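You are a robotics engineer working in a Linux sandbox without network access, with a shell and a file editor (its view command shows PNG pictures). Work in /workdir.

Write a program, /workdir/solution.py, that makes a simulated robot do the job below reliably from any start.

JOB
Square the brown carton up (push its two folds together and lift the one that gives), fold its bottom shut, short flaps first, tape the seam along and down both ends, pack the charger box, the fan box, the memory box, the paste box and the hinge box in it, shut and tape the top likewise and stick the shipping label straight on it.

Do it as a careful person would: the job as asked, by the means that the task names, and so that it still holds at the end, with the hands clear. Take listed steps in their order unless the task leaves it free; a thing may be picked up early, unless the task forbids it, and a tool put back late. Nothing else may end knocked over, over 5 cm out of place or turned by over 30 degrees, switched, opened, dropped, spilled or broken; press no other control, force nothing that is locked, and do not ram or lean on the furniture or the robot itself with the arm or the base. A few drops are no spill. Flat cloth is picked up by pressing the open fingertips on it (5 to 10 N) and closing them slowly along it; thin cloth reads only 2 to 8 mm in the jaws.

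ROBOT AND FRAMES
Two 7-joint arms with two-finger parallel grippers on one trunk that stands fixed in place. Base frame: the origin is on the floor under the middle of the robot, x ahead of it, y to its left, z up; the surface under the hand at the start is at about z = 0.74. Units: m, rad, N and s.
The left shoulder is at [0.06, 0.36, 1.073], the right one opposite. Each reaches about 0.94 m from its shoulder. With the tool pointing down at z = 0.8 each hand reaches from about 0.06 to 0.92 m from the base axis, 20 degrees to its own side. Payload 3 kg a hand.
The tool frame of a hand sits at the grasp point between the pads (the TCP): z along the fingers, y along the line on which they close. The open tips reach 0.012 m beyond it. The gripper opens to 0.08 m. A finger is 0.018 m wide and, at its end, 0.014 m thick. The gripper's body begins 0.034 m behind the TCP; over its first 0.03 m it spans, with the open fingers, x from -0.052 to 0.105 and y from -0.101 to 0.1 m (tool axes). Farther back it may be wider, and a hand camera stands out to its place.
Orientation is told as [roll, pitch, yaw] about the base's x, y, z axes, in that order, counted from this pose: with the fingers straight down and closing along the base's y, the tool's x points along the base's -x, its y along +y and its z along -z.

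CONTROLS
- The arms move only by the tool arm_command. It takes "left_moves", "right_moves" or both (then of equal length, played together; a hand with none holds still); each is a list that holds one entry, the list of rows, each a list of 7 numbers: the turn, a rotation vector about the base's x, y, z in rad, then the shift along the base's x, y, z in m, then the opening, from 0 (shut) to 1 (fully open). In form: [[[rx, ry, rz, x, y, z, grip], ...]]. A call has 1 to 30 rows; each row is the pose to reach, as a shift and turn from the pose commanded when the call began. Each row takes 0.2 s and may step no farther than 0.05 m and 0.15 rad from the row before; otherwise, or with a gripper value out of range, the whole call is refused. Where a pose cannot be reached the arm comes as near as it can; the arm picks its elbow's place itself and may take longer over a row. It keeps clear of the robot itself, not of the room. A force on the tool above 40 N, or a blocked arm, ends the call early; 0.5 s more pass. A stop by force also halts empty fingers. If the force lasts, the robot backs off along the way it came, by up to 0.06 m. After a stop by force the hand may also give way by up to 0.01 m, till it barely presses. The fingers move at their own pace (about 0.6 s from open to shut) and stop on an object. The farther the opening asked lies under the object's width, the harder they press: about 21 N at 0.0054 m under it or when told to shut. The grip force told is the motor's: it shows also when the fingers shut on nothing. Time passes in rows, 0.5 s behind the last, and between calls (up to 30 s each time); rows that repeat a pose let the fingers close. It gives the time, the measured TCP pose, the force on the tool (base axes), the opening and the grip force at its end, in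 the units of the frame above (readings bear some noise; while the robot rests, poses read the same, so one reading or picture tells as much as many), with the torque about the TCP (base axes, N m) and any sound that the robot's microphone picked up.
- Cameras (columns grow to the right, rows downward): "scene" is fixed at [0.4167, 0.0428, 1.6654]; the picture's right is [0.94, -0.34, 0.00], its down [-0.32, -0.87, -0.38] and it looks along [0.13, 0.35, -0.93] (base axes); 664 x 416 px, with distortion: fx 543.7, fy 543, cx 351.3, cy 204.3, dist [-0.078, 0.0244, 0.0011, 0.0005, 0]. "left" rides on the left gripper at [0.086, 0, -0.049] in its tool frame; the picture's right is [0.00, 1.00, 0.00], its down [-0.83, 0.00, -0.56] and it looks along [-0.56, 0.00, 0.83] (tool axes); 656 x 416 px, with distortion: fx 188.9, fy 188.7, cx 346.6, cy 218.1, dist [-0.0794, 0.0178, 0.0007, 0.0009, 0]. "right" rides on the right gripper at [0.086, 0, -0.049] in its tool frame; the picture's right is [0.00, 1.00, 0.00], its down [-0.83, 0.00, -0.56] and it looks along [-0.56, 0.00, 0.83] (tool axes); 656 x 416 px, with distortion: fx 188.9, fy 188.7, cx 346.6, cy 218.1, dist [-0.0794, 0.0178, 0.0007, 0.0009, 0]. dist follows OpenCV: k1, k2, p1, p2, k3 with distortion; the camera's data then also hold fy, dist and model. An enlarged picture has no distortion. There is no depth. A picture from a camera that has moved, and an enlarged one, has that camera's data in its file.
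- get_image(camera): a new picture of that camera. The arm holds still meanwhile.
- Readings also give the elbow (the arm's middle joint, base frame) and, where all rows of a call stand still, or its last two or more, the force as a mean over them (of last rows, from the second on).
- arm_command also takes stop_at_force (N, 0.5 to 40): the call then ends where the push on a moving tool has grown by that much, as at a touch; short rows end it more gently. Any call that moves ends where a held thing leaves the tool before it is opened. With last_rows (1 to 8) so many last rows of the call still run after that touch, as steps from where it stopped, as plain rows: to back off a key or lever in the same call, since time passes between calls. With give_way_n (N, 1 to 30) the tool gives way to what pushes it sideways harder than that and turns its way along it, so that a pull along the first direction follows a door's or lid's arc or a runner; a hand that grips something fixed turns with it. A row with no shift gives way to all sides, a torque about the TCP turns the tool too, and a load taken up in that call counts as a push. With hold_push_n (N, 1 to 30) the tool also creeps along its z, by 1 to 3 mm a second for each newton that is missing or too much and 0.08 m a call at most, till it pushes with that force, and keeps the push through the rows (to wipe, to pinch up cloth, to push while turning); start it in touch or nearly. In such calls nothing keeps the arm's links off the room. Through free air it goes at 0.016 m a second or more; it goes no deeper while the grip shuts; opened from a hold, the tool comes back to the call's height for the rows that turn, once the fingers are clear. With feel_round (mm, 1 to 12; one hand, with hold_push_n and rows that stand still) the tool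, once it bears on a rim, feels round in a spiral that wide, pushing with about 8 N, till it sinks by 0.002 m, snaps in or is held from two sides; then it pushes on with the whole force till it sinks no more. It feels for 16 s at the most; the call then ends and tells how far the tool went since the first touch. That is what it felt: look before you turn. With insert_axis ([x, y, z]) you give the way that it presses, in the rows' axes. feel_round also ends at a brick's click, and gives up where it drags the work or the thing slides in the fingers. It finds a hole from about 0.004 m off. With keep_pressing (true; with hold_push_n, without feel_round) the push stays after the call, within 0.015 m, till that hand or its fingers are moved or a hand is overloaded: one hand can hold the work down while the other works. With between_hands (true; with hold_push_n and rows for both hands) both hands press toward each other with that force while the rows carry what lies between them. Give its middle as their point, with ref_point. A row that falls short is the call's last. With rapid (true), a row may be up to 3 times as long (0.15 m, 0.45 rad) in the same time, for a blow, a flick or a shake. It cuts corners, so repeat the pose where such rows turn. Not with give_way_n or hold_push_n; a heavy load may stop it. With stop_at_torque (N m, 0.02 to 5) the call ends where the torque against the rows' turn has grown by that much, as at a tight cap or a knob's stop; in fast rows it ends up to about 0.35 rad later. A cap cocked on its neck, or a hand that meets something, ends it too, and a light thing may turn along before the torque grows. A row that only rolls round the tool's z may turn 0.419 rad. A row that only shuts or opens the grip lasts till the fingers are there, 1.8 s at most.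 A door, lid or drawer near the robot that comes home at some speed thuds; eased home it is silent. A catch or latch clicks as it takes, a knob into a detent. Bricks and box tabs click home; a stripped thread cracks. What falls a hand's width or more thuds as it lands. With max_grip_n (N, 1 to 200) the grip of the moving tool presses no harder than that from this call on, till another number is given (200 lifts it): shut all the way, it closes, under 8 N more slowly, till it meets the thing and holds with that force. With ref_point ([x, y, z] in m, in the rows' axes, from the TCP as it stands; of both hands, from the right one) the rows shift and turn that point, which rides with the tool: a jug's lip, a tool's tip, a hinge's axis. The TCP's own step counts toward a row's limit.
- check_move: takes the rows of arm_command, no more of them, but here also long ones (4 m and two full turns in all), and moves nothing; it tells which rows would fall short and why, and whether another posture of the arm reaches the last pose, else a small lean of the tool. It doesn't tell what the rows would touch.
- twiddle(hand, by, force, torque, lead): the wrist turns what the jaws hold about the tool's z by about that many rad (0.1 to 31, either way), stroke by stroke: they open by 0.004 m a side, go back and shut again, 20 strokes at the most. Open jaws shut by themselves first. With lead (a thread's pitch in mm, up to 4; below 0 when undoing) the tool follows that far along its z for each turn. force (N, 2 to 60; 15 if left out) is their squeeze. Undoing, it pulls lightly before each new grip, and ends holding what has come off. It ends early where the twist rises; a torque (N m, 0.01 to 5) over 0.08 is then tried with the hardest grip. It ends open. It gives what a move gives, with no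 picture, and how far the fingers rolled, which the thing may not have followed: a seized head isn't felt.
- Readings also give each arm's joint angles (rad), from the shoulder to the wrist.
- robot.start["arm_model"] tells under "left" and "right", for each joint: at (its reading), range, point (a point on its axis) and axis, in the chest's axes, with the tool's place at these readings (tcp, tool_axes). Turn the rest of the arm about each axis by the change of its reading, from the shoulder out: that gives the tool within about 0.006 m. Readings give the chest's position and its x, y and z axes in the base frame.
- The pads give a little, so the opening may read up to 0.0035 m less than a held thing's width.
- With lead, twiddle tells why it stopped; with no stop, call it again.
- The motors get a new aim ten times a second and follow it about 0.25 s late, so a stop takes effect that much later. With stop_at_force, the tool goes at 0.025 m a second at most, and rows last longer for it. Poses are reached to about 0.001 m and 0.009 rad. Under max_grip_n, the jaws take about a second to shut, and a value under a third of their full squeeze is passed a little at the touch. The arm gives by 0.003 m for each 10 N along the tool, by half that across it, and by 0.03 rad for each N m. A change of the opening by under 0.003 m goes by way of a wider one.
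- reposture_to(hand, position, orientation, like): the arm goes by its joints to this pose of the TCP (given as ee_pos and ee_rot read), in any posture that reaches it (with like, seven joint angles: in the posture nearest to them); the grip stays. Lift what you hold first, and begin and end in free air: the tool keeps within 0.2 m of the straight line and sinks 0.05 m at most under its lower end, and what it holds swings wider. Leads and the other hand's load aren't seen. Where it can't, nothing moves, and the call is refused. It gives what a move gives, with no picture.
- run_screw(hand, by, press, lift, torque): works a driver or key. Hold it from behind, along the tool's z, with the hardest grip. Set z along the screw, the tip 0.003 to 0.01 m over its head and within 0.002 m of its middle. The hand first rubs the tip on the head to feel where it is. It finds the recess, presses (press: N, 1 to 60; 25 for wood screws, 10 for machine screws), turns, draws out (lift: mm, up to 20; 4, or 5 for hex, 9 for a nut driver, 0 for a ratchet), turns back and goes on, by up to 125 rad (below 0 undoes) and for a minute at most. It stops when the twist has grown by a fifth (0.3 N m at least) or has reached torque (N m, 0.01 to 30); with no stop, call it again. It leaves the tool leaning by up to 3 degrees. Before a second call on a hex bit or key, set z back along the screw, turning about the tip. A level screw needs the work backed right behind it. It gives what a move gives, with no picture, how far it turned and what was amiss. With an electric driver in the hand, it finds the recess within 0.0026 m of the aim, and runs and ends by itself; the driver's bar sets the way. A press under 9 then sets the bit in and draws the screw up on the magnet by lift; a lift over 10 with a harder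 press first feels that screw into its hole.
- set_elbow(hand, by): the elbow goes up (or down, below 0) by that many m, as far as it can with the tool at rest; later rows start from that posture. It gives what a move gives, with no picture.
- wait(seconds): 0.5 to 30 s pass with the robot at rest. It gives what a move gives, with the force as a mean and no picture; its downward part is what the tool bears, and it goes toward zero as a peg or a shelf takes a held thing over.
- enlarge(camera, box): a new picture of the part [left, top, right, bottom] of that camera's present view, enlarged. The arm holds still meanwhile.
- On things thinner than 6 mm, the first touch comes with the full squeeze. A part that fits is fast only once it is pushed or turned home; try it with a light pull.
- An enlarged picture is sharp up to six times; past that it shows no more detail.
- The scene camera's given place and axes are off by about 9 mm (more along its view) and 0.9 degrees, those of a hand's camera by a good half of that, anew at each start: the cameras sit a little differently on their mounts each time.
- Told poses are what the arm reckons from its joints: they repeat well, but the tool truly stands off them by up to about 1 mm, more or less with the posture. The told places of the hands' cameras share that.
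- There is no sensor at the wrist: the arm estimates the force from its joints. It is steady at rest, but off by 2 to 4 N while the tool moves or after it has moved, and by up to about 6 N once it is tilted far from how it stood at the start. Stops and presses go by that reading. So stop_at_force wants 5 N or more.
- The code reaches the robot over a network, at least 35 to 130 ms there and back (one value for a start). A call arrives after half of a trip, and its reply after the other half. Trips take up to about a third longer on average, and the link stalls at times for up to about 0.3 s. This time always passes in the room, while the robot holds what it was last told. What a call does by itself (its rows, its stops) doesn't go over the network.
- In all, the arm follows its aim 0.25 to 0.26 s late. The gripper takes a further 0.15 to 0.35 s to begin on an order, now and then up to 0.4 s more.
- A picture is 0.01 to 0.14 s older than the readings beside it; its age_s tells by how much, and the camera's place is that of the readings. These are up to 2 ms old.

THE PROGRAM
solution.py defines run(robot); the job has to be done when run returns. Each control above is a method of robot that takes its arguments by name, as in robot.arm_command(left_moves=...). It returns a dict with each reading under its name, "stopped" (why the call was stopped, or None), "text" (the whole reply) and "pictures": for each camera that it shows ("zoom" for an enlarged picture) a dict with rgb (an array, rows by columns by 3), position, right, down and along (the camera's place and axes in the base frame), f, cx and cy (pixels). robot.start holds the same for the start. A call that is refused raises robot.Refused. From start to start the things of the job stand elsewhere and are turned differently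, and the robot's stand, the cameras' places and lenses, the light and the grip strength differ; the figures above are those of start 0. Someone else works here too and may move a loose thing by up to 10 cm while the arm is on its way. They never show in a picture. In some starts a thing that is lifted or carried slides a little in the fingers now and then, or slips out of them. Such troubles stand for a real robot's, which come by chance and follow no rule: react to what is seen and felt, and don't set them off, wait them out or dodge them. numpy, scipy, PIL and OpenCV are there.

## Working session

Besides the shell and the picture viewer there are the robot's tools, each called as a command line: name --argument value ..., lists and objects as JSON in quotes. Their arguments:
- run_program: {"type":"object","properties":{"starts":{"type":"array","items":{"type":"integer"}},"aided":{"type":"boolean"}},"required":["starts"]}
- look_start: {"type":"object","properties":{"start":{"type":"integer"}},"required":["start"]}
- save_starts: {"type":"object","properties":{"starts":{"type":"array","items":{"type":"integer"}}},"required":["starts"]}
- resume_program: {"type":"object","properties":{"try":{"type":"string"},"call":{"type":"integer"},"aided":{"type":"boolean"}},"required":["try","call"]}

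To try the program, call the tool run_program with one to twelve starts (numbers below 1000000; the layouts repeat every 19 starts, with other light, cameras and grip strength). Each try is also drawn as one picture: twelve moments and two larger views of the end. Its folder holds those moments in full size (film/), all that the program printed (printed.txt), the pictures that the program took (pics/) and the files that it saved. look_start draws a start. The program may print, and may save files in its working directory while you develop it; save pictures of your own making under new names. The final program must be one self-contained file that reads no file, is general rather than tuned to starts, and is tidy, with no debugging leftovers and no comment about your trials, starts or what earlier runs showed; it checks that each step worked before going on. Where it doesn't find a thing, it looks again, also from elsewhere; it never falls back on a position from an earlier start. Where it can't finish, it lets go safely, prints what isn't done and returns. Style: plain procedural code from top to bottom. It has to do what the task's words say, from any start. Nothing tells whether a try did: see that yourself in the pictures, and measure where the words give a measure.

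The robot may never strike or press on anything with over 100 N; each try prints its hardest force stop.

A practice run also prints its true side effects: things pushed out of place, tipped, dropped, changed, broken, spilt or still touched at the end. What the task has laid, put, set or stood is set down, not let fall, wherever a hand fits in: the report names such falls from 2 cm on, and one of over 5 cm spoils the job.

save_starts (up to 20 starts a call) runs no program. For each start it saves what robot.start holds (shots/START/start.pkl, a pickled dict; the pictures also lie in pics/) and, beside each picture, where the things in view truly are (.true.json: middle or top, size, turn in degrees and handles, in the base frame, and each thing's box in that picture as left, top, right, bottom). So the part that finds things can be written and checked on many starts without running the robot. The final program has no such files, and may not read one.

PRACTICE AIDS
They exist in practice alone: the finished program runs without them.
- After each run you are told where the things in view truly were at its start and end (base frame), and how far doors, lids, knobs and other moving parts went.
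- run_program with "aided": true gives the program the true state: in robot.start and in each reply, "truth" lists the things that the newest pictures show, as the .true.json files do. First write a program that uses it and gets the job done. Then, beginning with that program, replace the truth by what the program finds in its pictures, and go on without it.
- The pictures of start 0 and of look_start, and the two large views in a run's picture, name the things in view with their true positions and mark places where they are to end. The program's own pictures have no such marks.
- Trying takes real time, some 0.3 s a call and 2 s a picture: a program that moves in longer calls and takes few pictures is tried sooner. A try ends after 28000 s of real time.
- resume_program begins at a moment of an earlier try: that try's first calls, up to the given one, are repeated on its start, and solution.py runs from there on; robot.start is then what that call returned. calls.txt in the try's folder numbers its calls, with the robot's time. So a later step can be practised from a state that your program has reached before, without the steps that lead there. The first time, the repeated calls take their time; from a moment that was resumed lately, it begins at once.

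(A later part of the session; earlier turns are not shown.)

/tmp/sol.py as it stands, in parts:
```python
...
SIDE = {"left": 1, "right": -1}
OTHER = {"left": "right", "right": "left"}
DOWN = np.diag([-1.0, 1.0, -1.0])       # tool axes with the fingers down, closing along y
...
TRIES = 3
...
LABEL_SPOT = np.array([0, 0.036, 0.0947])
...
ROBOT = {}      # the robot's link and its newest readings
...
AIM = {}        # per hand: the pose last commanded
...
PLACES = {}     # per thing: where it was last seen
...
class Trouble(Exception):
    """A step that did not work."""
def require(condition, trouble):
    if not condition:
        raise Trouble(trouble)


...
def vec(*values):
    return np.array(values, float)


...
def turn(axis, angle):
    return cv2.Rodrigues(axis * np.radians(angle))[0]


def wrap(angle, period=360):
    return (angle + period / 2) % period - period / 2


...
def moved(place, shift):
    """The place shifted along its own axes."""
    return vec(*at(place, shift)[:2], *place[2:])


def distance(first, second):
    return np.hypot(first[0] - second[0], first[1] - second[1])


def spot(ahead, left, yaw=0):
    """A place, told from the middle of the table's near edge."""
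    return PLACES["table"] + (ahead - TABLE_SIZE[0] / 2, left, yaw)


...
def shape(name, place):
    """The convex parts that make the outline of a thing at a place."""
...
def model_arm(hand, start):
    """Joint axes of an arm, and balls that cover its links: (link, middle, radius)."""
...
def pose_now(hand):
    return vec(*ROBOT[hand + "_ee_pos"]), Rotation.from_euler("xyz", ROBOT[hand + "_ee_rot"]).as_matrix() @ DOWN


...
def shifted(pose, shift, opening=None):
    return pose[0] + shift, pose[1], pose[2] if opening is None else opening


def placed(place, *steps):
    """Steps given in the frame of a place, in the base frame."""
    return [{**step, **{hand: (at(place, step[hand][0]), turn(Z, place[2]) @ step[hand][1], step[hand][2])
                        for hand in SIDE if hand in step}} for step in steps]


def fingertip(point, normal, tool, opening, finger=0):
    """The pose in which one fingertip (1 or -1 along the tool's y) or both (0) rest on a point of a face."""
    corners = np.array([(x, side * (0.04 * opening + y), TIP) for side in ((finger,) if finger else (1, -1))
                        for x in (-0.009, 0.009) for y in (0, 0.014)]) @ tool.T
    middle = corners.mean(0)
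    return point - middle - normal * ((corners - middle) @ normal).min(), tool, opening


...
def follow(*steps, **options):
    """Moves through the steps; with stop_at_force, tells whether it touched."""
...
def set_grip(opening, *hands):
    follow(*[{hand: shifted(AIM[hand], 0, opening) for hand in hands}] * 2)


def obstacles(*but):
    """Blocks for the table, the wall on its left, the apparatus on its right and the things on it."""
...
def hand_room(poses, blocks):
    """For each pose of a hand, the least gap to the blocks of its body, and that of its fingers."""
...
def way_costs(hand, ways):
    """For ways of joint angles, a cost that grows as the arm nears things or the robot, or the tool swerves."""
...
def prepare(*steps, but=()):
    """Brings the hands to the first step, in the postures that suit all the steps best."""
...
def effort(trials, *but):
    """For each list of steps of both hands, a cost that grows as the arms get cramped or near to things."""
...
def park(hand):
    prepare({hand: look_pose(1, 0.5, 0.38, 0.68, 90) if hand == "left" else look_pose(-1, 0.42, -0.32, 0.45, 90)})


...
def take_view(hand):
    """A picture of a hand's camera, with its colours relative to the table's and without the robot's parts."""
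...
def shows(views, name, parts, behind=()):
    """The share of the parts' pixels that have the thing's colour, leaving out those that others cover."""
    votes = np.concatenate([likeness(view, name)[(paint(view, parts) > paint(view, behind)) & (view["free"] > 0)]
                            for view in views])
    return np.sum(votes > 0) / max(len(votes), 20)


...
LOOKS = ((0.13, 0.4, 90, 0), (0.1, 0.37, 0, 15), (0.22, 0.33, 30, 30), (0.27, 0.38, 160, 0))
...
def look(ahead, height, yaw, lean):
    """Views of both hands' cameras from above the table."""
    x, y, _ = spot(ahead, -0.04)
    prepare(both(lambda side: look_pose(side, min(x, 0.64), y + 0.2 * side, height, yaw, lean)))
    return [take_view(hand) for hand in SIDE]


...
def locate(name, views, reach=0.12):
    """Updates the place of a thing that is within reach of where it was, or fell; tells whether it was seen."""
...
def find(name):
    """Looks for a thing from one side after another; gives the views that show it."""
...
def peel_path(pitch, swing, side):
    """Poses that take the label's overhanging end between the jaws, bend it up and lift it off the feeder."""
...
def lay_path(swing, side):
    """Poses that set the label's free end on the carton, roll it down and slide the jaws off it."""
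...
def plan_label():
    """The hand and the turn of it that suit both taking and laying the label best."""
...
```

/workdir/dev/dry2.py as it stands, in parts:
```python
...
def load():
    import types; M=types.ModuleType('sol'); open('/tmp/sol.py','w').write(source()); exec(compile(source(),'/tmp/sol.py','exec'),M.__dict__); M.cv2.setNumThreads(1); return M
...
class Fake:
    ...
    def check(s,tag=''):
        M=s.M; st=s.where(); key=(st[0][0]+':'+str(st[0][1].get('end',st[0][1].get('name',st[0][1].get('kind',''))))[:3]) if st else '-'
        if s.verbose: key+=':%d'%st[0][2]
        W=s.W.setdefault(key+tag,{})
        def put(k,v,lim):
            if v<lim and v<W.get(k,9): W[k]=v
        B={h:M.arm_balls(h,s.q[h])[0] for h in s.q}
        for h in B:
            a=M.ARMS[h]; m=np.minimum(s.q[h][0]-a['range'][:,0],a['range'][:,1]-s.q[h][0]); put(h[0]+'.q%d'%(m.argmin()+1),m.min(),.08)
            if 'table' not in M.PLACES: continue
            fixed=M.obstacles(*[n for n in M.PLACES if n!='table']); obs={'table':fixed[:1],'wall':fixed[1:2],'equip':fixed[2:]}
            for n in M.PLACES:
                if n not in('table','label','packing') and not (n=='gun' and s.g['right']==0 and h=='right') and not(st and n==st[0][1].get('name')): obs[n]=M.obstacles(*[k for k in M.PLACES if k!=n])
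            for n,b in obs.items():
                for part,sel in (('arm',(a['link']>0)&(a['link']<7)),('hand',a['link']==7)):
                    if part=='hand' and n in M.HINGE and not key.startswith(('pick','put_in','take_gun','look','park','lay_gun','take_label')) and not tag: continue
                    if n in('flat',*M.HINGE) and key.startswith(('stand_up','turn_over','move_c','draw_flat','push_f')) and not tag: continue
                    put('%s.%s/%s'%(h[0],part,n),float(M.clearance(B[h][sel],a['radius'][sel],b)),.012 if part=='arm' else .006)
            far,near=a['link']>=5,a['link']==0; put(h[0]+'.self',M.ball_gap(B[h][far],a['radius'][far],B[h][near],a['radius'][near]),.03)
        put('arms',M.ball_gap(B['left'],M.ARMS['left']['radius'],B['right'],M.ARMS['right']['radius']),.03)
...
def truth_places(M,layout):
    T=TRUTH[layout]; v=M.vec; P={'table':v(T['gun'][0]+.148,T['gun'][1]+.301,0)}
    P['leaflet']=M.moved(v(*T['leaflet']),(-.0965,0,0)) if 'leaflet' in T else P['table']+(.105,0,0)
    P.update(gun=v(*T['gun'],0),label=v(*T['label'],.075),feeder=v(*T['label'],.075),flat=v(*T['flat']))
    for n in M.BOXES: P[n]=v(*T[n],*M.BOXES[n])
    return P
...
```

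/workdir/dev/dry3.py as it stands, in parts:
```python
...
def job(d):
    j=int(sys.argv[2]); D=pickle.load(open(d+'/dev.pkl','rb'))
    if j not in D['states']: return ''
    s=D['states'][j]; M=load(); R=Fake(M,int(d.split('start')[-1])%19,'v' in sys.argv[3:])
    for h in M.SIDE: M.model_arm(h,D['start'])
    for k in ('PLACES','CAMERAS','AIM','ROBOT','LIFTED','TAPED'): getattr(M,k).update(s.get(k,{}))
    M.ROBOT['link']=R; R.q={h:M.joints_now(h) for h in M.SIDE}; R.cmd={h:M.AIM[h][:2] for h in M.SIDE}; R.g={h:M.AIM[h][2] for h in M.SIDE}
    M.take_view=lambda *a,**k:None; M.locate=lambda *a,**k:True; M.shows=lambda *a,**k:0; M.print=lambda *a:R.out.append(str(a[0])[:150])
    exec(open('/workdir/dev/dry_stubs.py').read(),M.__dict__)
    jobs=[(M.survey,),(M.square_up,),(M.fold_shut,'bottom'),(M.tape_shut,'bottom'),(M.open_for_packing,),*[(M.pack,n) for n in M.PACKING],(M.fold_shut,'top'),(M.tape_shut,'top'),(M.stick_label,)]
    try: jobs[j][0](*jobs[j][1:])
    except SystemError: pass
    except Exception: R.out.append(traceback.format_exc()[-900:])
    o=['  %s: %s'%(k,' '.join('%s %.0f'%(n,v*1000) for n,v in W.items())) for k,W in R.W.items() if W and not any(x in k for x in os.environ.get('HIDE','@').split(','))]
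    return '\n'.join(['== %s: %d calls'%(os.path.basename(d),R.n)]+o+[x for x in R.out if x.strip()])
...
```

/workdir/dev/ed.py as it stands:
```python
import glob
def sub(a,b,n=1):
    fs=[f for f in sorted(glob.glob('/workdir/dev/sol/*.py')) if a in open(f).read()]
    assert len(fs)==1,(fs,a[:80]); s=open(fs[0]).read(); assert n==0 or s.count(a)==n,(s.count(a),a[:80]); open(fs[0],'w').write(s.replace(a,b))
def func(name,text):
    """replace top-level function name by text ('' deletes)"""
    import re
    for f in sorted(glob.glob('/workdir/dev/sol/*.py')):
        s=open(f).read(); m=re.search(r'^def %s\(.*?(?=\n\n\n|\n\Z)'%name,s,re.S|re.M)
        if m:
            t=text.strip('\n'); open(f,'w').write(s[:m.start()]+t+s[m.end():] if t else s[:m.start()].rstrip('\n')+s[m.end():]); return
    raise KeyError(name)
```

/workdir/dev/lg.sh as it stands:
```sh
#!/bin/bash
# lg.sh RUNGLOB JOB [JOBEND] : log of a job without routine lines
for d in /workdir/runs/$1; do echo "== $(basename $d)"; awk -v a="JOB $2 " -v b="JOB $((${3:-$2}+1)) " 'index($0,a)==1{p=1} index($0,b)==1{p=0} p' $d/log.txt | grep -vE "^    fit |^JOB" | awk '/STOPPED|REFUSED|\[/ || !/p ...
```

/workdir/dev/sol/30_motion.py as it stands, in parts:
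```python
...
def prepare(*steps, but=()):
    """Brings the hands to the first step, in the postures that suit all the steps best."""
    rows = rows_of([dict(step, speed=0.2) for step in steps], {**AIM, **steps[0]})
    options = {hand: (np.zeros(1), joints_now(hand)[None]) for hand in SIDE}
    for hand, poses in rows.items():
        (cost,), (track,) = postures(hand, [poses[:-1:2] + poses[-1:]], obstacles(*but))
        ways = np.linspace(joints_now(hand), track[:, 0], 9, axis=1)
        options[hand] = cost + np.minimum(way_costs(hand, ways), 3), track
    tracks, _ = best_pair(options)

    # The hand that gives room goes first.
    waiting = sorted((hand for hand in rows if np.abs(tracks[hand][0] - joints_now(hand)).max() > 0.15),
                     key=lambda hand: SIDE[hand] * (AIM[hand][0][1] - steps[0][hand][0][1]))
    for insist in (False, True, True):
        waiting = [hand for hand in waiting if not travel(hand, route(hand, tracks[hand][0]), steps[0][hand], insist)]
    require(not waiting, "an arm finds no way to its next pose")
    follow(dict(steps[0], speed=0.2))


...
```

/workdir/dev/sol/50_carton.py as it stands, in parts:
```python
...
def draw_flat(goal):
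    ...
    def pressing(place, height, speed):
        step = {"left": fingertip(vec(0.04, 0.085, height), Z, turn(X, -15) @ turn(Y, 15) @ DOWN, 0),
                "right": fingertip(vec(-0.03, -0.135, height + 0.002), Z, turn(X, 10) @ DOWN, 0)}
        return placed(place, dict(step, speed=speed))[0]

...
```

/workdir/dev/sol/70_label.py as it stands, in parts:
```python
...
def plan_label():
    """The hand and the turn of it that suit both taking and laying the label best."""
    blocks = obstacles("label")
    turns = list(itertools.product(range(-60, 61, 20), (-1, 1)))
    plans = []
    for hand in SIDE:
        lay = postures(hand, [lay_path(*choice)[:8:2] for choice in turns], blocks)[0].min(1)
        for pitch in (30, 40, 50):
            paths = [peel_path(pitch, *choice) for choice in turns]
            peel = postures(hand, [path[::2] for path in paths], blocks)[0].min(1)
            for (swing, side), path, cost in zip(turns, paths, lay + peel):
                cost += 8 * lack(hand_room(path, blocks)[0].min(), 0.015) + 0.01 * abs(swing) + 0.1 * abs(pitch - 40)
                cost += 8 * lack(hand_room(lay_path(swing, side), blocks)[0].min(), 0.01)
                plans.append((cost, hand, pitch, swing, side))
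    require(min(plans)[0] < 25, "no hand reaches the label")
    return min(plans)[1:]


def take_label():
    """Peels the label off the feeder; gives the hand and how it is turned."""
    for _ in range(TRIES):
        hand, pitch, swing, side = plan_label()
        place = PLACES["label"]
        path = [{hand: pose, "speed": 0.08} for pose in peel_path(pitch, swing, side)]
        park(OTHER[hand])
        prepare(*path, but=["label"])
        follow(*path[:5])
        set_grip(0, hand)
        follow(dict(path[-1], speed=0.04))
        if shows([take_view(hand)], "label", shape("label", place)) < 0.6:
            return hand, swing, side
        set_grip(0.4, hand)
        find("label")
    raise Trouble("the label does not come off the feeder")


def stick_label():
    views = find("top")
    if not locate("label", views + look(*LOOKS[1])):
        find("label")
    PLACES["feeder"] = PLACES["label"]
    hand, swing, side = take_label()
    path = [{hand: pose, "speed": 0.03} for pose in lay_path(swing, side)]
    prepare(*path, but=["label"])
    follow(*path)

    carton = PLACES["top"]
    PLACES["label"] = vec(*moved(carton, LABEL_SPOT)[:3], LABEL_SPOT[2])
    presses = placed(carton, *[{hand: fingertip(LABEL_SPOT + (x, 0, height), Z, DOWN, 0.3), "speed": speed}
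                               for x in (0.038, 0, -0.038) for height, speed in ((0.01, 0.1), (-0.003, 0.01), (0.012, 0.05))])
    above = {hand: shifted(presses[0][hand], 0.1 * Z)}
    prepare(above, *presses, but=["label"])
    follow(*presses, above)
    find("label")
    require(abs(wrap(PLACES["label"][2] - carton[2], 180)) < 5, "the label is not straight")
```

```bash
cd /workdir && cat > /tmp/e.py <<'E'
import sys; sys.path.insert(0,'/workdir/dev')
from ed import *
sub("range(-60, 61, 20), (-1, 1)","range(-20, 51, 10), (-1, 1)")
sub("np.minimum(way_costs(hand, ways), 3)","np.minimum(way_costs(hand, ways), 1.5)")
func('take_label','''
def take_label():
    """Peels the label off the feeder; gives the hand and how it is turned."""
    def on_feeder():
        return shows([take_view(hand)], "label", shape("label", PLACES["label"])) > 0.6

    for _ in range(TRIES):
        PLACES["feeder"] = PLACES["label"]
        hand, pitch, swing, side = plan_label()
        path = [{hand: pose, "speed": 0.08} for pose in peel_path(pitch, swing, side)]
        park(OTHER[hand])
        prepare(*path, but=["label"])
        if on_feeder():
            follow(*path[:5])
            set_grip(0, hand)
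            follow(dict(path[-1], speed=0.04))
            if not on_feeder():
                return hand, swing, side
        find("label")
    raise Trouble("the label does not come off the feeder")
''')
func('stick_label','''
def stick_label():
    views = find("top")
    if not locate("label", views + look(*LOOKS[1])):
        find("label")
    hand, swing, side = take_label()
    path = [{hand: pose, "speed": 0.03} for pose in lay_path(swing, side)]
    prepare(*path, but=["label"])
    follow(*path)
    PLACES["label"] = vec(*moved(PLACES["top"], LABEL_SPOT)[:3], LABEL_SPOT[2])
    ROBOT["labeller"] = hand
''')
E
W=260 dev/lg.sh 050_start26 0 1 | head -70; cat runs/050_start26/printed.txt | cut -c1-200
```

```text
== 050_start26
    survey 
      table (0.7000,0.1482,0.0)
      leaflet (0.8207,0.1861,-3.5)
      gun (0.5500,-0.1623,10.2,0.0) ERR(-2,-1) 0.2
      label (0.4157,0.4195,-9.6) ERR(0,0) 0.4
      flat (0.5505,0.0979,12.7) ERR(-2,-2) -0.3
      memory (0.6967,0.1349,91.8) ERR(-1,0) 0.8
      paste (0.7637,0.1022,92.1) ERR(-1,-1) 2.1
      charger (0.6265,0.4450,130.2) ERR(-1,0) 0.2
      fan (0.7507,0.2322,17.8) ERR(-1,-1) -0.2
      hinge (0.7654,-0.0004,87.9) ERR(-1,0) 3.9
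      feeder (0.4157,0.4195,-9.6)
      left mount (1,-3,3) (-0.2,0.4,0.5) table (0.09,0.22,4.71)
      right mount (2,5,7) (-0.3,-0.1,-0.1) table (0.07,0.22,4.95) 
    END 0 bbf=0 bw=178 fbf=0 ftf=0 lbf=0 ltf=0 lw=2
    plan_squaring ['(0.4000,0.0682,-12.0)', {1: -1, -1: 1}] 
#22 t42 rp draw_flat:9<square_up:3 r q(0.5,0.3,0.0,2.1,0.3,0.7,0.1) dq0.00
#23 t45 rp draw_flat:9<square_up:3 l q(0.3,0.3,-0.1,2.1,0.5,0.9,0.1) dq0.01
    locate True flat (0.5502,0.0971,12.5) ERR(-3,-3) -0.5  
#27 t49 mv draw_flat:16 |l e(113,47,17) F(-1,3,0) o0.0 |r e(209,17,18) F(2,-1,0) o3.1 STOPPED stopped in row 8 (right hand): the force on the tool passed its limit at 40 N 
TROUBLE follow<follow<draw_flat stopped in row 8 (right hand): the force on the tool passed its limit at 40 N (the readings are from after the stop); the commanded pose is now the me
#31 t51 wait let_go:2 |l F(-2,2,0) o0.0 |r e(-1,0,0) F(1,-1,1) o0.0
#32 t52 mv let_go:8 |l F(-2,2,0) o16.1
#33 t55 mv let_go:9 |l e(0,1,-1) F(0,0,1) o16.1
#34 t56 mv let_go:8 |r F(2,-1,0) o16.1
#35 t59 mv let_go:9 |r F(1,-1,-1) o16.1
    plan_squaring ['(0.4000,0.0682,-12.0)', {1: -1, -1: 1}] 
    locate True flat (0.5509,0.0945,12.5) ERR(-2,-5) -0.5  
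#39 t69 mv draw_flat:16 |l e(114,45,18) F(-1,-2,0) o0.0 |r e(210,14,18) F(1,-1,-1) o0.0 STOPPED stopped in row 8 (right hand): the force on the tool passed its limit at 40 N 
TROUBLE follow<follow<draw_flat stopped in row 8 (right hand): the force on the tool passed its limit at 40 N (the readings are from after the stop); the commanded pose is now the me
#43 t71 wait let_go:2 |l F(-1,-1,0) o0.0 |r e(0,0,1) F(2,-1,-2) o0.0
#44 t73 mv let_go:8 |l F(-2,-1,0) o16.1
#45 t75 mv let_go:9 |l e(-1,0,0) F(-1,-1,-1) o16.1
#46 t77 mv let_go:8 |r F(2,0,-1) o16.1
#47 t79 mv let_go:9 |r e(0,-1,0) F(1,-2,-2) o16.1
    plan_squaring ['(0.4000,0.0682,-12.0)', {1: -1, -1: 1}] 
    locate True flat (0.5510,0.0945,12.4) ERR(-2,-5) -0.6  
#51 t96 mv draw_flat:16 |l e(3,5,4) F(0,-2,1) o0.0 |r e(6,-5,12) F(-1,-1,-1) o0.0 STOPPED stopped in row 30 (right hand): the force on the tool passed its limit at 40 N 
TROUBLE follow<follow<draw_flat stopped in row 30 (right hand): the force on the tool passed its limit at 40 N (the readings are from after the stop); the commanded pose is now the m
#55 t98 wait let_go:2 |l F(0,1,2) o0.0 |r e(-1,2,1) F(-1,-2,2) o0.0
#56 t99 mv let_go:8 |l e(0,-2,1) F(0,-3,7) o15.2
#57 t102 mv let_go:9 |l e(-1,0,0) F(-1,-1,-1) o16.1
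#58 t103 mv let_go:8 |r F(0,-1,0) o16.1
#59 t106 mv let_go:9 |r F(1,-2,-1) o16.1
    plan_squaring ['(0.4000,0.0682,-12.0)', {1: -1, -1: 1}] 
#60 t115 rp draw_flat:9<square_up:3 l q(0.3,0.3,-0.1,2.1,0.5,0.9,0.1) dq0.00
#61 t116 rp draw_flat:9<square_up:3 r q(0.5,0.3,0.1,2.1,0.2,0.7,0.1) dq0.01
    locate True flat (0.4235,0.0695,-1.5) ERR(-2,-5) 0.5  
#65 t120 rp draw_flat:9<square_up:3 r q(0.6,-0.1,0.1,2.7,0.3,0.5,0.5) dq0.09
#66 t121 rp draw_flat:9<square_up:3 l q(0.4,0.1,0.0,2.4,0.4,0.9,-0.0) dq0.03
    locate True flat (0.4232,0.0743,-2.1) ERR(-2,0) -0.1  
#70 t124 mv draw_flat:16 |l e(9,15,-131) F(-1,0,0) o0.0 |r e(47,-2,-130) F(1,-1,1) o13.9 STOPPED stopped in row 8 (right hand): the force on the tool passed its limit at 40 N 
TROUBLE follow<follow<draw_flat stopped in row 8 (right hand): the force on the tool passed its limit at 40 N (the readings are from after the stop); the commanded pose is now the me
#74 t126 wait let_go:2 |l e(-1,0,0) F(-1,0,0) o0.0 |r F(2,-2,1) o0.0
#75 t128 mv let_go:8 |l F(0,0,0) o16.1
#76 t130 mv let_go:9 |l F(0,0,-1) o16.1
#77 t132 mv let_go:8 |r F(1,-1,0) o16.1
#78 t134 mv let_go:9 |r e(-1,0,0) F(2,-1,-3) o16.1
    plan_squaring ['(0.4000,0.0682,-12.0)', {1: -1, -1: 1}] 
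#79 t143 rp draw_flat:9<square_up:3 l q(0.4,0.1,-0.0,2.4,0.4,0.9,-0.0) dq0.01
#80 t144 rp draw_flat:9<square_up:3 r q(0.7,-0.1,0.1,2.7,0.3,0.5,0.5) dq0.03
    locate True flat (0.4232,0.0736,-2.0) ERR(-2,-1) 0.0  
#84 t148 mv draw_flat:16 |l e(9,15,-132) F(-1,0,-1) o0.0 |r e(46,-3,-131) F(2,-1,0) o13.9 STOPPED stopped in row 8 (right hand): the force on the tool passed its limit at 40 N 
TROUBLE follow<follow<draw_flat stopped in row 8 (right hand): the force on the tool passed its limit at 40 N (the readings are from after the stop); the commanded pose is now the me
#88 t150 wait let_go:2 |l F(0,0,0) o0.0 |r F(1,-2,0) o0.0
#89 t151 mv let_go:8 |l F(0,0,0) o16.1
#90 t154 mv let_go:9 |l e(-1,1,1) F(-2,0,0) o16.1
#91 t155 mv let_go:8 |r F(1,0,-1) o16.1
#92 t158 mv let_go:9 |r e(-1,0,0) F(0,-2,-2) o16.1
Trouble in squaring the carton up: stopped in row 8 (right hand): the force on the tool passed its limit at 40 N (the readings are from after the stop); the commanded pose is now the measured one.
Trouble in squaring the carton up: stopped in row 8 (right hand): the force on the tool passed its limit at 40 N (the readings are from after the stop); the commanded pose is now the measured one.
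Trouble in squaring the carton up: stopped in row 30 (right hand): the force on the tool passed its limit at 40 N (the readings are from after the stop); the commanded pose is now the measured one.
Trouble in squaring the carton up: stopped in row 8 (right hand): the force on the tool passed its limit at 40 N (the readings are from after the stop); the commanded pose is now the measured one.
Trouble in squaring the carton up: stopped in row 8 (right hand): the force on the tool passed its limit at 40 N (the readings are from after the stop); the commanded pose is now the measured one.
Trouble in squaring the carton up: stopped in row 7 (right hand): the force on the tool passed its limit at 40 N (the readings are from after the stop); the commanded pose is now the measured one.
Not done: squaring the carton up, folding the bottom, taping the bottom, turning the carton over, packing the memory box, packing the paste box, packing the charger box, packing the fan box, packing t
```

View /workdir/runs/050_start26/film.png

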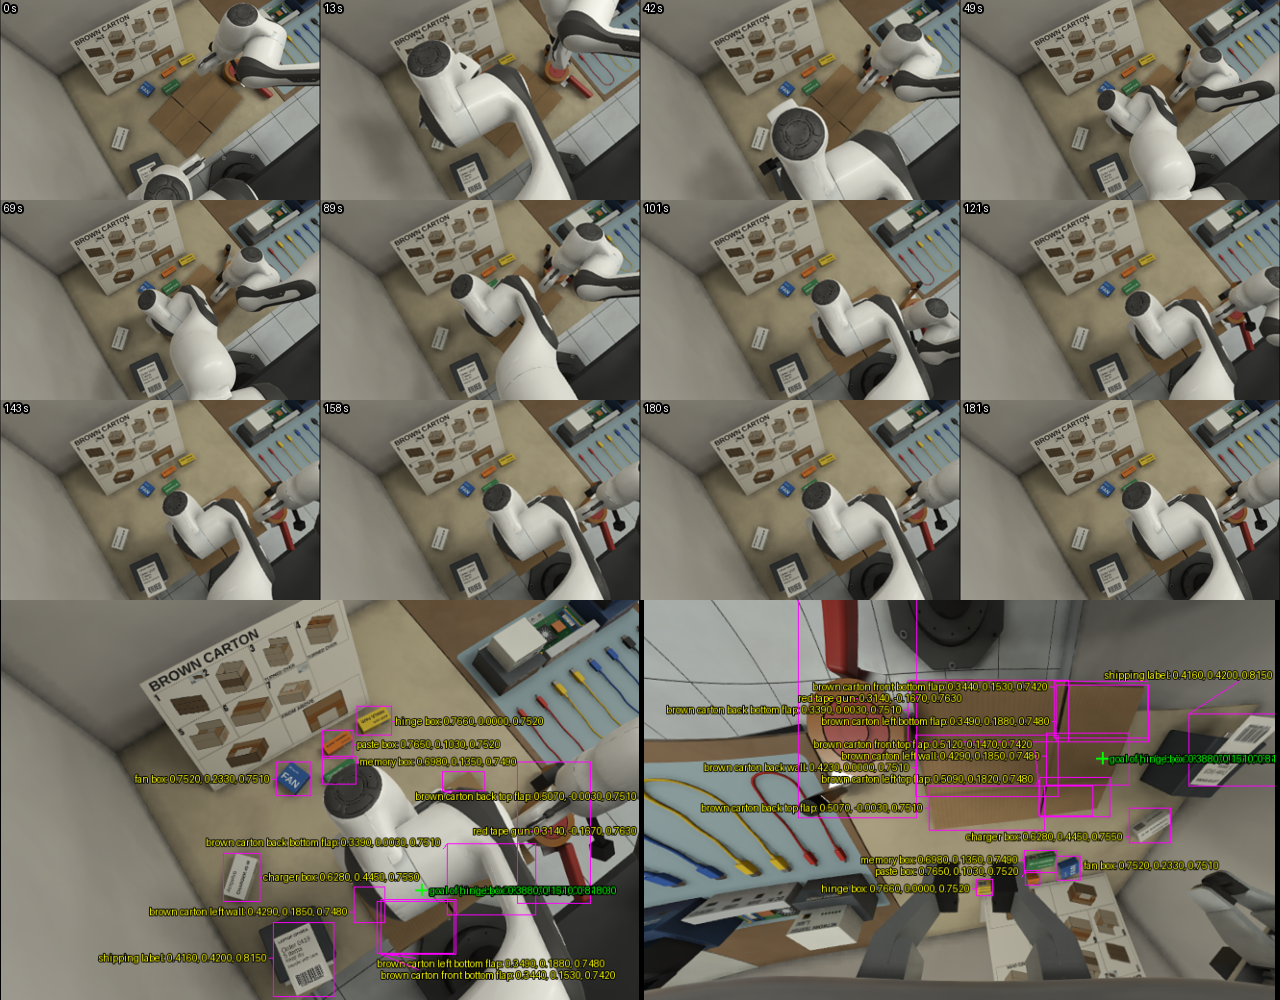

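```bash
cd /workdir && cat >> /tmp/e.py <<'E'
func('stick_label','''
def stick_label():
    views = find("top")
    if not locate("label", views + look(*LOOKS[1])):
        find("label")
    hand, swing, side = take_label()
    path = [{hand: pose, "speed": 0.03} for pose in lay_path(swing, side)]
    prepare(*path, but=["label"])
    follow(*path)
    PLACES["label"] = vec(*moved(PLACES["top"], LABEL_SPOT)[:3], LABEL_SPOT[2])


def press_label():
    carton = PLACES["top"]
    hand = min(SIDE, key=lambda hand: distance(AIM[hand][0], carton))
    presses = placed(carton, *[{hand: fingertip(LABEL_SPOT + (x, 0, height), Z, DOWN, 0.3), "speed": speed}
                               for x in (0.038, 0, -0.038) for height, speed in ((0.01, 0.1), (-0.003, 0.01), (0.012, 0.05))])
    above = {hand: shifted(presses[0][hand], 0.1 * Z)}
    park(OTHER[hand])
    prepare(above, *presses, but=["label"])
    follow(*presses, above)
    find("label")
    require(abs(wrap(PLACES["label"][2] - carton[2], 180)) < 5, "the label is not straight")
''')
sub('''            ("sticking the label on", stick_label)]''','''            ("sticking the label on", stick_label), ("pressing the label down", press_label)]''')
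E
python3 /tmp/e.py; sed -i "s/not (n=='gun' and s.g\['right'\]==0 and h=='right')/not (n=='gun' and s.g['right']==0 and h=='right' and any(x[0]=='tape_shut' for x in st))/" dev/dry2.py; time STOP=fold_shut HIDE=look python3 dev/dry2.py all
```

```text
== 0: 29 calls, 90 s sim, cpu 11
  (0.050,-0.060,-12)-1+1
== 1: 30 calls, 89 s sim, cpu 11
  (0.050,-0.060,-12)+1+1
== 2: 29 calls, 87 s sim, cpu 11
  stand_up:~: l.q4 79
  stand_up:: l.q4 65
  (0.050,-0.040,0)+1+1
== 3: 30 calls, 88 s sim, cpu 11
  (0.050,-0.040,0)+1+1
== 4: 29 calls, 87 s sim, cpu 10
  (0.050,-0.040,0)+1+1
== 5: 32 calls, 91 s sim, cpu 11
  draw_flat:: r.hand/gun 2
  stand_up:~: l.q4 36
  stand_up:: l.q4 29 r.hand/gun -4
  (0.110,-0.040,0)-1+1
== 6: 29 calls, 89 s sim, cpu 11
  stand_up:~: l.q4 78
  stand_up:: l.q4 65 l.q7 71
  (0.050,-0.040,0)-1+1
== 7: 30 calls, 91 s sim, cpu 11
  draw_flat:: r.hand/gun -17
  (0.050,-0.060,-12)-1+1
== 8: 30 calls, 87 s sim, cpu 11
  (0.080,0.000,0)+1+1
== 9: 29 calls, 87 s sim, cpu 10
  (0.080,0.000,0)+1+1
== 10: 29 calls, 89 s sim, cpu 11
  draw_flat:: r.hand/gun -5
  stand_up:~: l.q4 78
  stand_up:: l.q4 65 l.q7 71
  (0.050,-0.040,0)-1+1
== 11: 29 calls, 86 s sim, cpu 11
  (0.050,-0.040,0)+1+1
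== 12: 30 calls, 90 s sim, cpu 11
  stand_up:: l.q4 50
  (0.080,-0.080,-12)-1+1
== 13: 30 calls, 89 s sim, cpu 11
  draw_flat:: r.hand/gun -17
  (0.050,-0.080,-12)+1+1
== 14: 29 calls, 88 s sim, cpu 11
  (0.050,-0.060,-12)+1+1
== 15: 29 calls, 87 s sim, cpu 11
  (0.050,-0.040,-12)+1+1
== 16: 29 calls, 89 s sim, cpu 11
  stand_up:: l.q4 53
  (0.080,-0.040,-12)-1+1
== 17: 30 calls, 89 s sim, cpu 11
  draw_flat:: r.hand/gun 5
  (0.050,-0.040,0)+1+1
== 18: 29 calls, 86 s sim, cpu 11
  (0.080,0.000,0)+1+1
real	1m50.684s
user	3m26.003s
sys	0m2.165s
```

```bash
cd /workdir && cat > dev/x_draw.py <<'E'
import sys; sys.path.insert(0,'/workdir/dev')
from dry2 import *
import itertools
G=dict(enumerate([(0.050,-0.060,-12),(0.050,-0.060,-12),(.05,-.04,0),(.05,-.04,0),(.05,-.04,0),(.11,-.04,0),(.05,-.04,0),(.05,-.06,-12),(.08,0,0),(.08,0,0),(.05,-.04,0),(.05,-.04,0),(.08,-.08,-12),(.05,-.08,-12),(.05,-.06,-12),(.05,-.04,-12),(.08,-.04,-12),(.05,-.04,0),(.08,0,0)]))
OPT=[(ly,ry,roll,yaw,lr) for ly,lr in((.085,-15),(.13,-15),(.13,-5),(.15,-8)) for ry in (-.135,-.11,-.09) for roll in (10,3) for yaw in (0,-35,35)]
def one(L):
    M=load(); R=Fake(M,L,False); M.ROBOT.update(R.start,link=R,sounds=''); X,Y,Z=M.X,M.Y,M.Z
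    for h in M.SIDE: M.model_arm(h,R.start); M.AIM[h]=(*M.pose_now(h),1.)
    M.PLACES.update(truth_places(M,L)); goal=M.spot(*G[L]); place=M.PLACES['flat']; between=place+(goal-place)*(.8,.5,.4)
    def pressing(place,h,ly,ry,roll,yaw,lr):
        return M.placed(place,{'left':M.fingertip(M.vec(.04,ly,h),Z,M.turn(X,lr)@M.turn(Y,15)@M.DOWN,0),'right':M.fingertip(M.vec(-.03,ry,h+.002),Z,M.turn(X,roll)@M.turn(Z,yaw)@M.DOWN,0)})[0]
    T=[[pressing(p,.0055,*o) for p in (place,(place+between)/2,between,(between+goal)/2,goal)] for o in OPT]; b=M.obstacles('flat','table')
    return M.effort(T,'flat'),[[M.hand_room([s[h] for s in t],b)[0].min() for h in M.SIDE] for t in T]
if __name__=='__main__':
    with Pool(2) as P: r=P.map(one,range(19),1)
    E=np.array([x[0] for x in r]); H=np.array([x[1] for x in r])
    for i in list(np.argsort(E.max(0))[:12])+[0]: print(OPT[i],'max %.1f (L%d) mean %.1f'%(E[:,i].max(),E[:,i].argmax(),E[:,i].mean()),'room',(H[:,i].min(0)*1000).round())
    print(E.min(1).round(1))
E
python3 dev/x_draw.py
```

```text
(0.085, -0.09, 3, 35, -15) max 2.5 (L17) mean 1.0 room [11. 19.]
(0.085, -0.09, 10, 35, -15) max 2.8 (L7) mean 1.2 room [11. 10.]
(0.085, -0.09, 3, 0, -15) max 6.0 (L7) mean 2.2 room [11.  5.]
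(0.085, -0.11, 3, 35, -15) max 6.9 (L7) mean 1.6 room [11.  3.]
(0.085, -0.09, 3, -35, -15) max 6.9 (L17) mean 5.5 room [11. 16.]
(0.085, -0.09, 10, -35, -15) max 7.8 (L7) mean 4.4 room [11.  6.]
(0.085, -0.11, 3, -35, -15) max 10.8 (L7) mean 3.2 room [11. -0.]
(0.085, -0.135, 3, -35, -15) max 15.8 (L7) mean 2.2 room [11. -6.]
(0.085, -0.09, 10, 0, -15) max 16.1 (L7) mean 2.9 room [11. -6.]
(0.085, -0.135, 3, 35, -15) max 16.3 (L7) mean 3.0 room [11. -7.]
(0.085, -0.11, 3, 0, -15) max 16.7 (L7) mean 2.7 room [11. -7.]
(0.085, -0.135, 3, 0, -15) max 17.3 (L7) mean 3.2 room [11. -8.]
(0.085, -0.135, 10, 0, -15) max 30.4 (L7) mean 5.6 room [ 11. -17.]
[0.9 0.9 0.9 1.  1.  0.8 0.8 1.  0.8 0.9 0.8 0.9 0.8 0.8 0.9 0.9 0.8 2.4 0.8]
```

```bash
cd /workdir && cat > /tmp/e.py <<'E'
import sys; sys.path.insert(0,'/workdir/dev')
from ed import *
sub('''vec(-0.03, -0.135, height + 0.002), Z, turn(X, 10) @ DOWN, 0)''','''vec(-0.03, -0.09, height + 0.002), Z, turn(X, 3) @ turn(Z, 35) @ DOWN, 0)''')
E
python3 /tmp/e.py; cat dev/sol/45_find.py dev/sol/55_tape.py
```

```text
def shows(views, name, parts, behind=()):
    """The share of the parts' pixels that have the thing's colour, leaving out those that others cover."""
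    votes = np.concatenate([likeness(view, name)[(paint(view, parts) > paint(view, behind)) & (view["free"] > 0)]
                            for view in views])
    return np.sum(votes > 0) / max(len(votes), 20)


# ---------------------------------------------------------------- finding

# Poses to look from: distance from the table's near edge, height, yaw and lean.
LOOKS = ((0.13, 0.4, 90, 0), (0.1, 0.37, 0, 15), (0.22, 0.33, 30, 30), (0.27, 0.38, 160, 0))
SEEN = 0.38     # the least share of a thing's outline that has to show


def look(ahead, height, yaw, lean):
    """Views of both hands' cameras from above the table."""
    x, y, _ = spot(ahead, -0.04)
    prepare(both(lambda side: look_pose(side, min(x, 0.64), y + 0.2 * side, height, yaw, lean)))
    return [take_view(hand) for hand in SIDE]


def yaws_of(name, yaw):
    return np.arange(0, 180, 10) if name in BOXES else yaw + np.arange(-40, 41, 5)


def ways_to_lie(name):
    """A thing's last place on each side that it may have fallen on."""
    if name == "gun":
        return [vec(*PLACES[name][:2], yaw, roll) for yaw in range(0, 360, 90) for roll in (0, 180)]
    return [vec(*PLACES[name][:3], *np.take(BOXES[name], order)) for order in ((0, 1, 2), (0, 2, 1), (1, 2, 0))]


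def locate(name, views, reach=0.12):
    """Updates the place of a thing that is within reach of where it was, or fell; tells whether it was seen."""
    lasts, reach = (ways_to_lie(name), 0.45) if name in LIFTED else ([PLACES[name]], reach)
    guesses = [PLACES[name]] + [search(views, name, last, reach, yaws_of(name, last[2])) for last in lasts]
    place, quality = max((fit(views, {name: guess})[name] for guess in guesses), key=lambda result: result[1])
    if quality >= SEEN:
        PLACES[name] = place
    return quality >= SEEN


def find(name):
    """Looks for a thing from one side after another; gives the views that show it."""
    views = []
    for pose in LOOKS:
        views += look(*pose)
        if locate(name, views, 0.12 if len(views) == 2 else 0.45):
            return views
    raise Trouble(f"the {name} is not to be seen")


def survey():
    """Finds the table and all things on it, and with them the errors of the cameras' mounts."""
    PLACES["table"] = vec(0.7, (AIM["left"][0][1] + AIM["right"][0][1]) / 2 - 0.05, 0)
    views = look(*LOOKS[1])
    grid = table_grid(PLACES["table"], 0.65, 0.005)
    plan = sum(sample(likeness(view, "table"), project(view, grid)) for view in views) > 0.5
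    rows, columns = np.flatnonzero(plan.sum(1) > 60), np.flatnonzero(plan.sum(0) > 30)
    require(len(rows) and len(columns), "the table is not to be seen")
    corner = grid[rows[0], columns[-1]]
    PLACES["table"] = vec(corner[0] + TABLE_SIZE[0] / 2, corner[1] - TABLE_SIZE[1] / 2, 0)

    for pose in (*LOOKS[2:], LOOKS[0]):
        views += look(*pose)
    PLACES["leaflet"] = search(views, "leaflet", spot(0.45, 0), 0.12, np.arange(-12, 13, 3))
    for name, sizes in {"gun": (0,), "label": FEEDER[2:], "flat": (), **BOXES}.items():
        PLACES[name] = search(views[:4], name, vec(*spot(0.3, 0), *sizes), 0.4, yaws_of(name, 0))
    found = fit(views, {name: PLACES[name] for name in ("label", *BOXES)}, calibrate=True)
    for name in ("gun", "flat", "leaflet"):
        found.update(fit(views, {name: PLACES[name]}))
    PLACES.update({name: place for name, (place, _) in found.items()})
    for name, (_, quality) in found.items():
        if quality < SEEN and name != "leaflet":
            find(name)
    PLACES["feeder"] = PLACES["label"]


# ---------------------------------------------------------------- the tape gun

# The grip and the tool's axes in the gun's frame, for the gun with its side plate down (0) and up (180).
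# The handle's end lies against the hand, so the gun cannot droop.
GUN_HOLDS = {0: (vec(-0.04, -0.017, 0.003), turn(Y, -19) @ DOWN),
             180: (vec(-0.085, -0.017, -0.003), turn(X, 180) @ turn(Y, -22) @ turn(Z, 180) @ DOWN)}


def gun_grip(hand, place, height, opening, speed=0.2):
    """A hand that high over its grip on the gun that lies at a place."""
    (point, tool), lying = GUN_HOLDS[place[3]], turn(X, place[3])
    return placed(place, {hand: (lying @ point + (GUN_WIDTH / 2 + height) * Z, lying @ tool, opening), "speed": speed})[0]


def gun_lift(hand, place, opening):
    return [gun_grip(hand, place, height, opening, speed) for height, speed in ((0.02, 0.04), (0.12, 0.1), (0.26, 0.2))]


def take_gun(hand):
    place = PLACES["gun"]
    prepare(*gun_lift(hand, place, 0.6)[::-1], but=["gun"])
    follow(gun_grip(hand, place, 0.12, 0.6))
    seen, quality = fit([take_view(hand)], {"gun": place})["gun"]
    require(quality >= SEEN and distance(place, seen) < 0.008 and abs(place[2] - seen[2]) < 4, "the gun has moved")
    place = (place + seen) / 2
    follow(gun_grip(hand, place, 0.03, 0.6, 0.1))
    follow(gun_grip(hand, place, 0, 0.6, 0.025), stop_at_force=12)
    set_grip(0, hand)
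    require(holds(hand, GUN_HANDLE), "the jaws miss the gun's handle")
    LIFTED.setdefault("gun", place)
    follow(*gun_lift(hand, place, 0))
    require(holds(hand, GUN_HANDLE), "the gun slipped out of the fingers")


def lay_gun(hand):
    """Lays the gun where it was first taken from."""
    place = LIFTED["gun"]
    descent = [dict(step, speed=0.15) for step in gun_lift(hand, place, 0)[::-1]]
    prepare(*descent, but=["gun"])
    follow(*descent)
    follow(gun_grip(hand, place, 0.002, 0, 0.012), gun_grip(hand, place, -0.018, 0, 0.005), stop_at_force=8)
    set_grip(0.6, hand)
    PLACES["gun"] = LIFTED.pop("gun")
    follow(*gun_lift(hand, place, 0.6))


def turn_gun_over():
    """Passes a gun that fell on its other side from hand to hand, nose down, and lays it back in its place."""
    def holding(hand, back, opening):
        (point, tool), hanging = GUN_HOLDS[180 * (hand == giver)], axes(SIDE[taker] * Y, -Z)
        return {hand: (vec(0.48, 0, 1.2) + hanging @ (point - back * tool[:, 2]), hanging @ tool, opening), "speed": 0.05}

    fetch = [step["left"] for step in gun_lift("left", PLACES["gun"], 0.6)]
    giver, taker = sorted(SIDE, key=lambda hand: postures(hand, [fetch], obstacles())[0].min())
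    park(taker)
    take_gun(giver)
    prepare({**holding(giver, 0, 0), **holding(taker, 0.14, 0.8)}, holding(taker, 0, 0.8), holding(giver, 0.14, 0.8))
    follow(holding(taker, 0, 0.8), stop_at_force=12)
    set_grip(0, taker)
    require(holds(taker, GUN_HANDLE), "the second hand misses the gun's handle")
    set_grip(0.8, giver)
    follow(holding(giver, 0.14, 0.8))
    park(giver)
    lay_gun(taker)


# ---------------------------------------------------------------- taping

def seam_end(end, side):
    """The far (1) or near (-1) end of the seam."""
    return vec(side * (INNER[0] / 2 + CARD), 0, HINGE[end]["long"] + CARD / 2)


def rolling(point, normal, lean, force, speed=0.04, slide=0):
    """A step that presses the roller on a point of a face, with the handle raised by lean toward the robot.

    Slide is how far the gun sits forward in the jaws; give is how far the arm yields to the force.
    """
    (grip, tool), gun = GUN_HOLDS[0], axes(-Y, vec(cos(lean), 0, -sin(lean)))
    arm = gun @ (grip - GUN_ROLLER - slide * X)
    lever = np.cross(Y, arm)
    give = force * (0.0004 * normal + 0.03 * lever * (lever @ normal))
    return {"right": (point + ROLLER * normal - give + arm, gun @ tool, 0), "speed": speed, "give": give}


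def dab_steps(end, side, depth, force):
    """Steps that roll along an end wall to a depth and press there briefly."""
    return [rolling(seam_end(end, side) - depth * Z, side * X, 90 if side > 0 else 28, press, speed)
            for press, speed in ((2, 0.03), (force, 0.2), (force, 0.2), (2, 0.2))]


def tape_steps(end, slide=0):
    """Steps that hold the flaps shut, go to the far wall, over its edge, along the seam and away from the near wall.

    The roller passes the edges without pressing, lest it catch.
    """
    far, near, backward = seam_end(end, 1), seam_end(end, -1), turn(Z, 180) @ DOWN

    def holding(x, lean, opening):
        return [{"left": fingertip(vec(x, 0, far[2] + height), Z, turn(Y, -lean) @ backward, opening), "speed": speed}
                for height, speed in ((0.06, 0.2), (0.012, 0.08), (-0.005, 0.012))]

    def aside(x, y, height):
        return {"left": (vec(x, y, far[2] + height), turn(Y, 130 * y - 5) @ backward, 0.55)}

    approach = [aside(-0.04, 0.06, 0.14), *holding(-0.085, 20, 0.55), rolling(far + (0.035, 0, 0.06), X, 90, 0, 0.2),
                rolling(far + (0.015, 0, -DABS[0]), X, 90, 0, 0.2)]
    over = [rolling(far + (0.008, 0, 0.012), Z, 90, 0), rolling(far + (-0.012, 0, 0.012), Z, 88, 0)]
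    along = [rolling(far - 0.012 * X, Z, 88, 9, 0.015, slide), rolling(far - 0.05 * X, Z, 88, 11, 0.04, slide),
             {"left": shifted(approach[3]["left"], vec(-0.005, 0.02, 0.025))}, aside(-0.06, 0.12, 0.07), aside(0, 0.2, 0.09),
             *[rolling(far - (0.05 + 0.167 * k) * X, Z, 88 - 52 * k, 11 - 2 * k, 0.05, slide) for k in np.arange(1, 7) / 6],
             aside(0.06, 0.2, 0.09), *holding(0.07, -10, 0.75),
             rolling(near + (-0.005, 0, 0.004), -X, 32, 0, 0.04, slide), rolling(near + (-0.005, 0, -DABS[1]), -X, 28, 0, 0.04, slide)]
    away = [rolling(near + (-0.015, 0, -DABS[0]), -X, 36, 0), rolling(near + (-0.015, 0, 0.08), -X, 45, 0, 0.12)]
    return approach, over, along, away


def stick_on_wall(end, side, shift):
    """Presses the tape on an end wall at each depth, ever harder till it is heard to run."""
    place = moved(PLACES[end], shift)
    for depth, force in itertools.product(DABS[::side], (7, 10, 13, 17)):
        if (end, side, depth) not in TAPED:
            heard("rip")
            follow(*placed(place, *dab_steps(end, side, depth - shift[2], force)))
            if heard("rip"):
                TAPED.add((end, side, depth))
    require(any((end, side, depth) in TAPED for depth in DABS), "the tape does not take on an end wall")


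def feel_slide(end):
    """Presses the roller on the seam; tells from the arm's yielding how far the gun sits forward in the jaws."""
    slide, (grip, hold) = 0, GUN_HOLDS[0]
    for _ in range(TRIES + 1):
        (step,) = placed(PLACES[end], tape_steps(end, slide)[2][0])
        follow(step)
        position, tool = pose_now("right")
        lag = position - AIM["right"][0] + (tool - AIM["right"][1]) @ hold.T @ (GUN_ROLLER - grip)
        slide += lag[2] - step["give"][2]
        if lag[2] > step["give"][2] / 2:
            return slide
    raise Trouble("the roller does not meet the seam")


def run_tape(end):
    """Lays one strip up the far wall, along the seam and down the near wall, and breaks it off."""
    place = PLACES[end]
    approach, over, _, away = tape_steps(end)
    follow(*placed(place, *approach))
    stick_on_wall(end, 1, 0 * X)
    follow(*placed(place, *over))
    slide = feel_slide(end)
    along = placed(place, *tape_steps(end, slide)[2])
    for stretch, steps in (("start", along[:2]), ("rest", along[2:])):
        require(ROBOT["right_opening"] < GUN_HANDLE + 0.0015, "the gun has turned in the jaws")
        follow(*steps)
        require(heard("rip") or (end, stretch) in TAPED, "the tape does not run along the seam")
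        TAPED.add((end, stretch))
    stick_on_wall(end, -1, slide * vec(-cos(28), 0, sin(28)))
    follow(*placed(place, *away))


def tape_shut(end):
    if not locate("gun", find(end)):
        find("gun")
    if PLACES["gun"][3]:
        turn_gun_over()
        locate("gun", find(end))
    place = PLACES[end]
    steps = placed(place, *sum(tape_steps(end), []))
    prepare(steps[0])
    take_gun("right")
    home = dict(gun_lift("right", LIFTED["gun"], 0)[-1], speed=0.15)
    try:
        if (end, -1, DABS[0]) not in TAPED:
            prepare({**steps[0], "right": AIM["right"]}, *steps, home, but=["gun"])
            run_tape(end)
    finally:
        outward = turn(Z, place[2])[:, 0] * np.sign(AIM["right"][0][0] - place[0])
        rise = max(TABLE + HINGE[end]["long"] + 0.24 - AIM["right"][0][2], 0)
        follow({"right": shifted(AIM["right"], rise * (Z + 0.2 * outward)), "speed": 0.08},
               {"left": shifted(AIM["left"], 0.08 * Z)}, {"left": shifted(AIM["left"], vec(0, 0.12, 0.15))})
        if holds("right", GUN_HANDLE):
            follow(home)
            lay_gun("right")
    PLACES[end] = vec(*place[:4], 90, 90, 90, 90)
    require(flaps_show(find(end), end, "long", AJAR) < 0.5, "the tape does not hold the flaps")
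```

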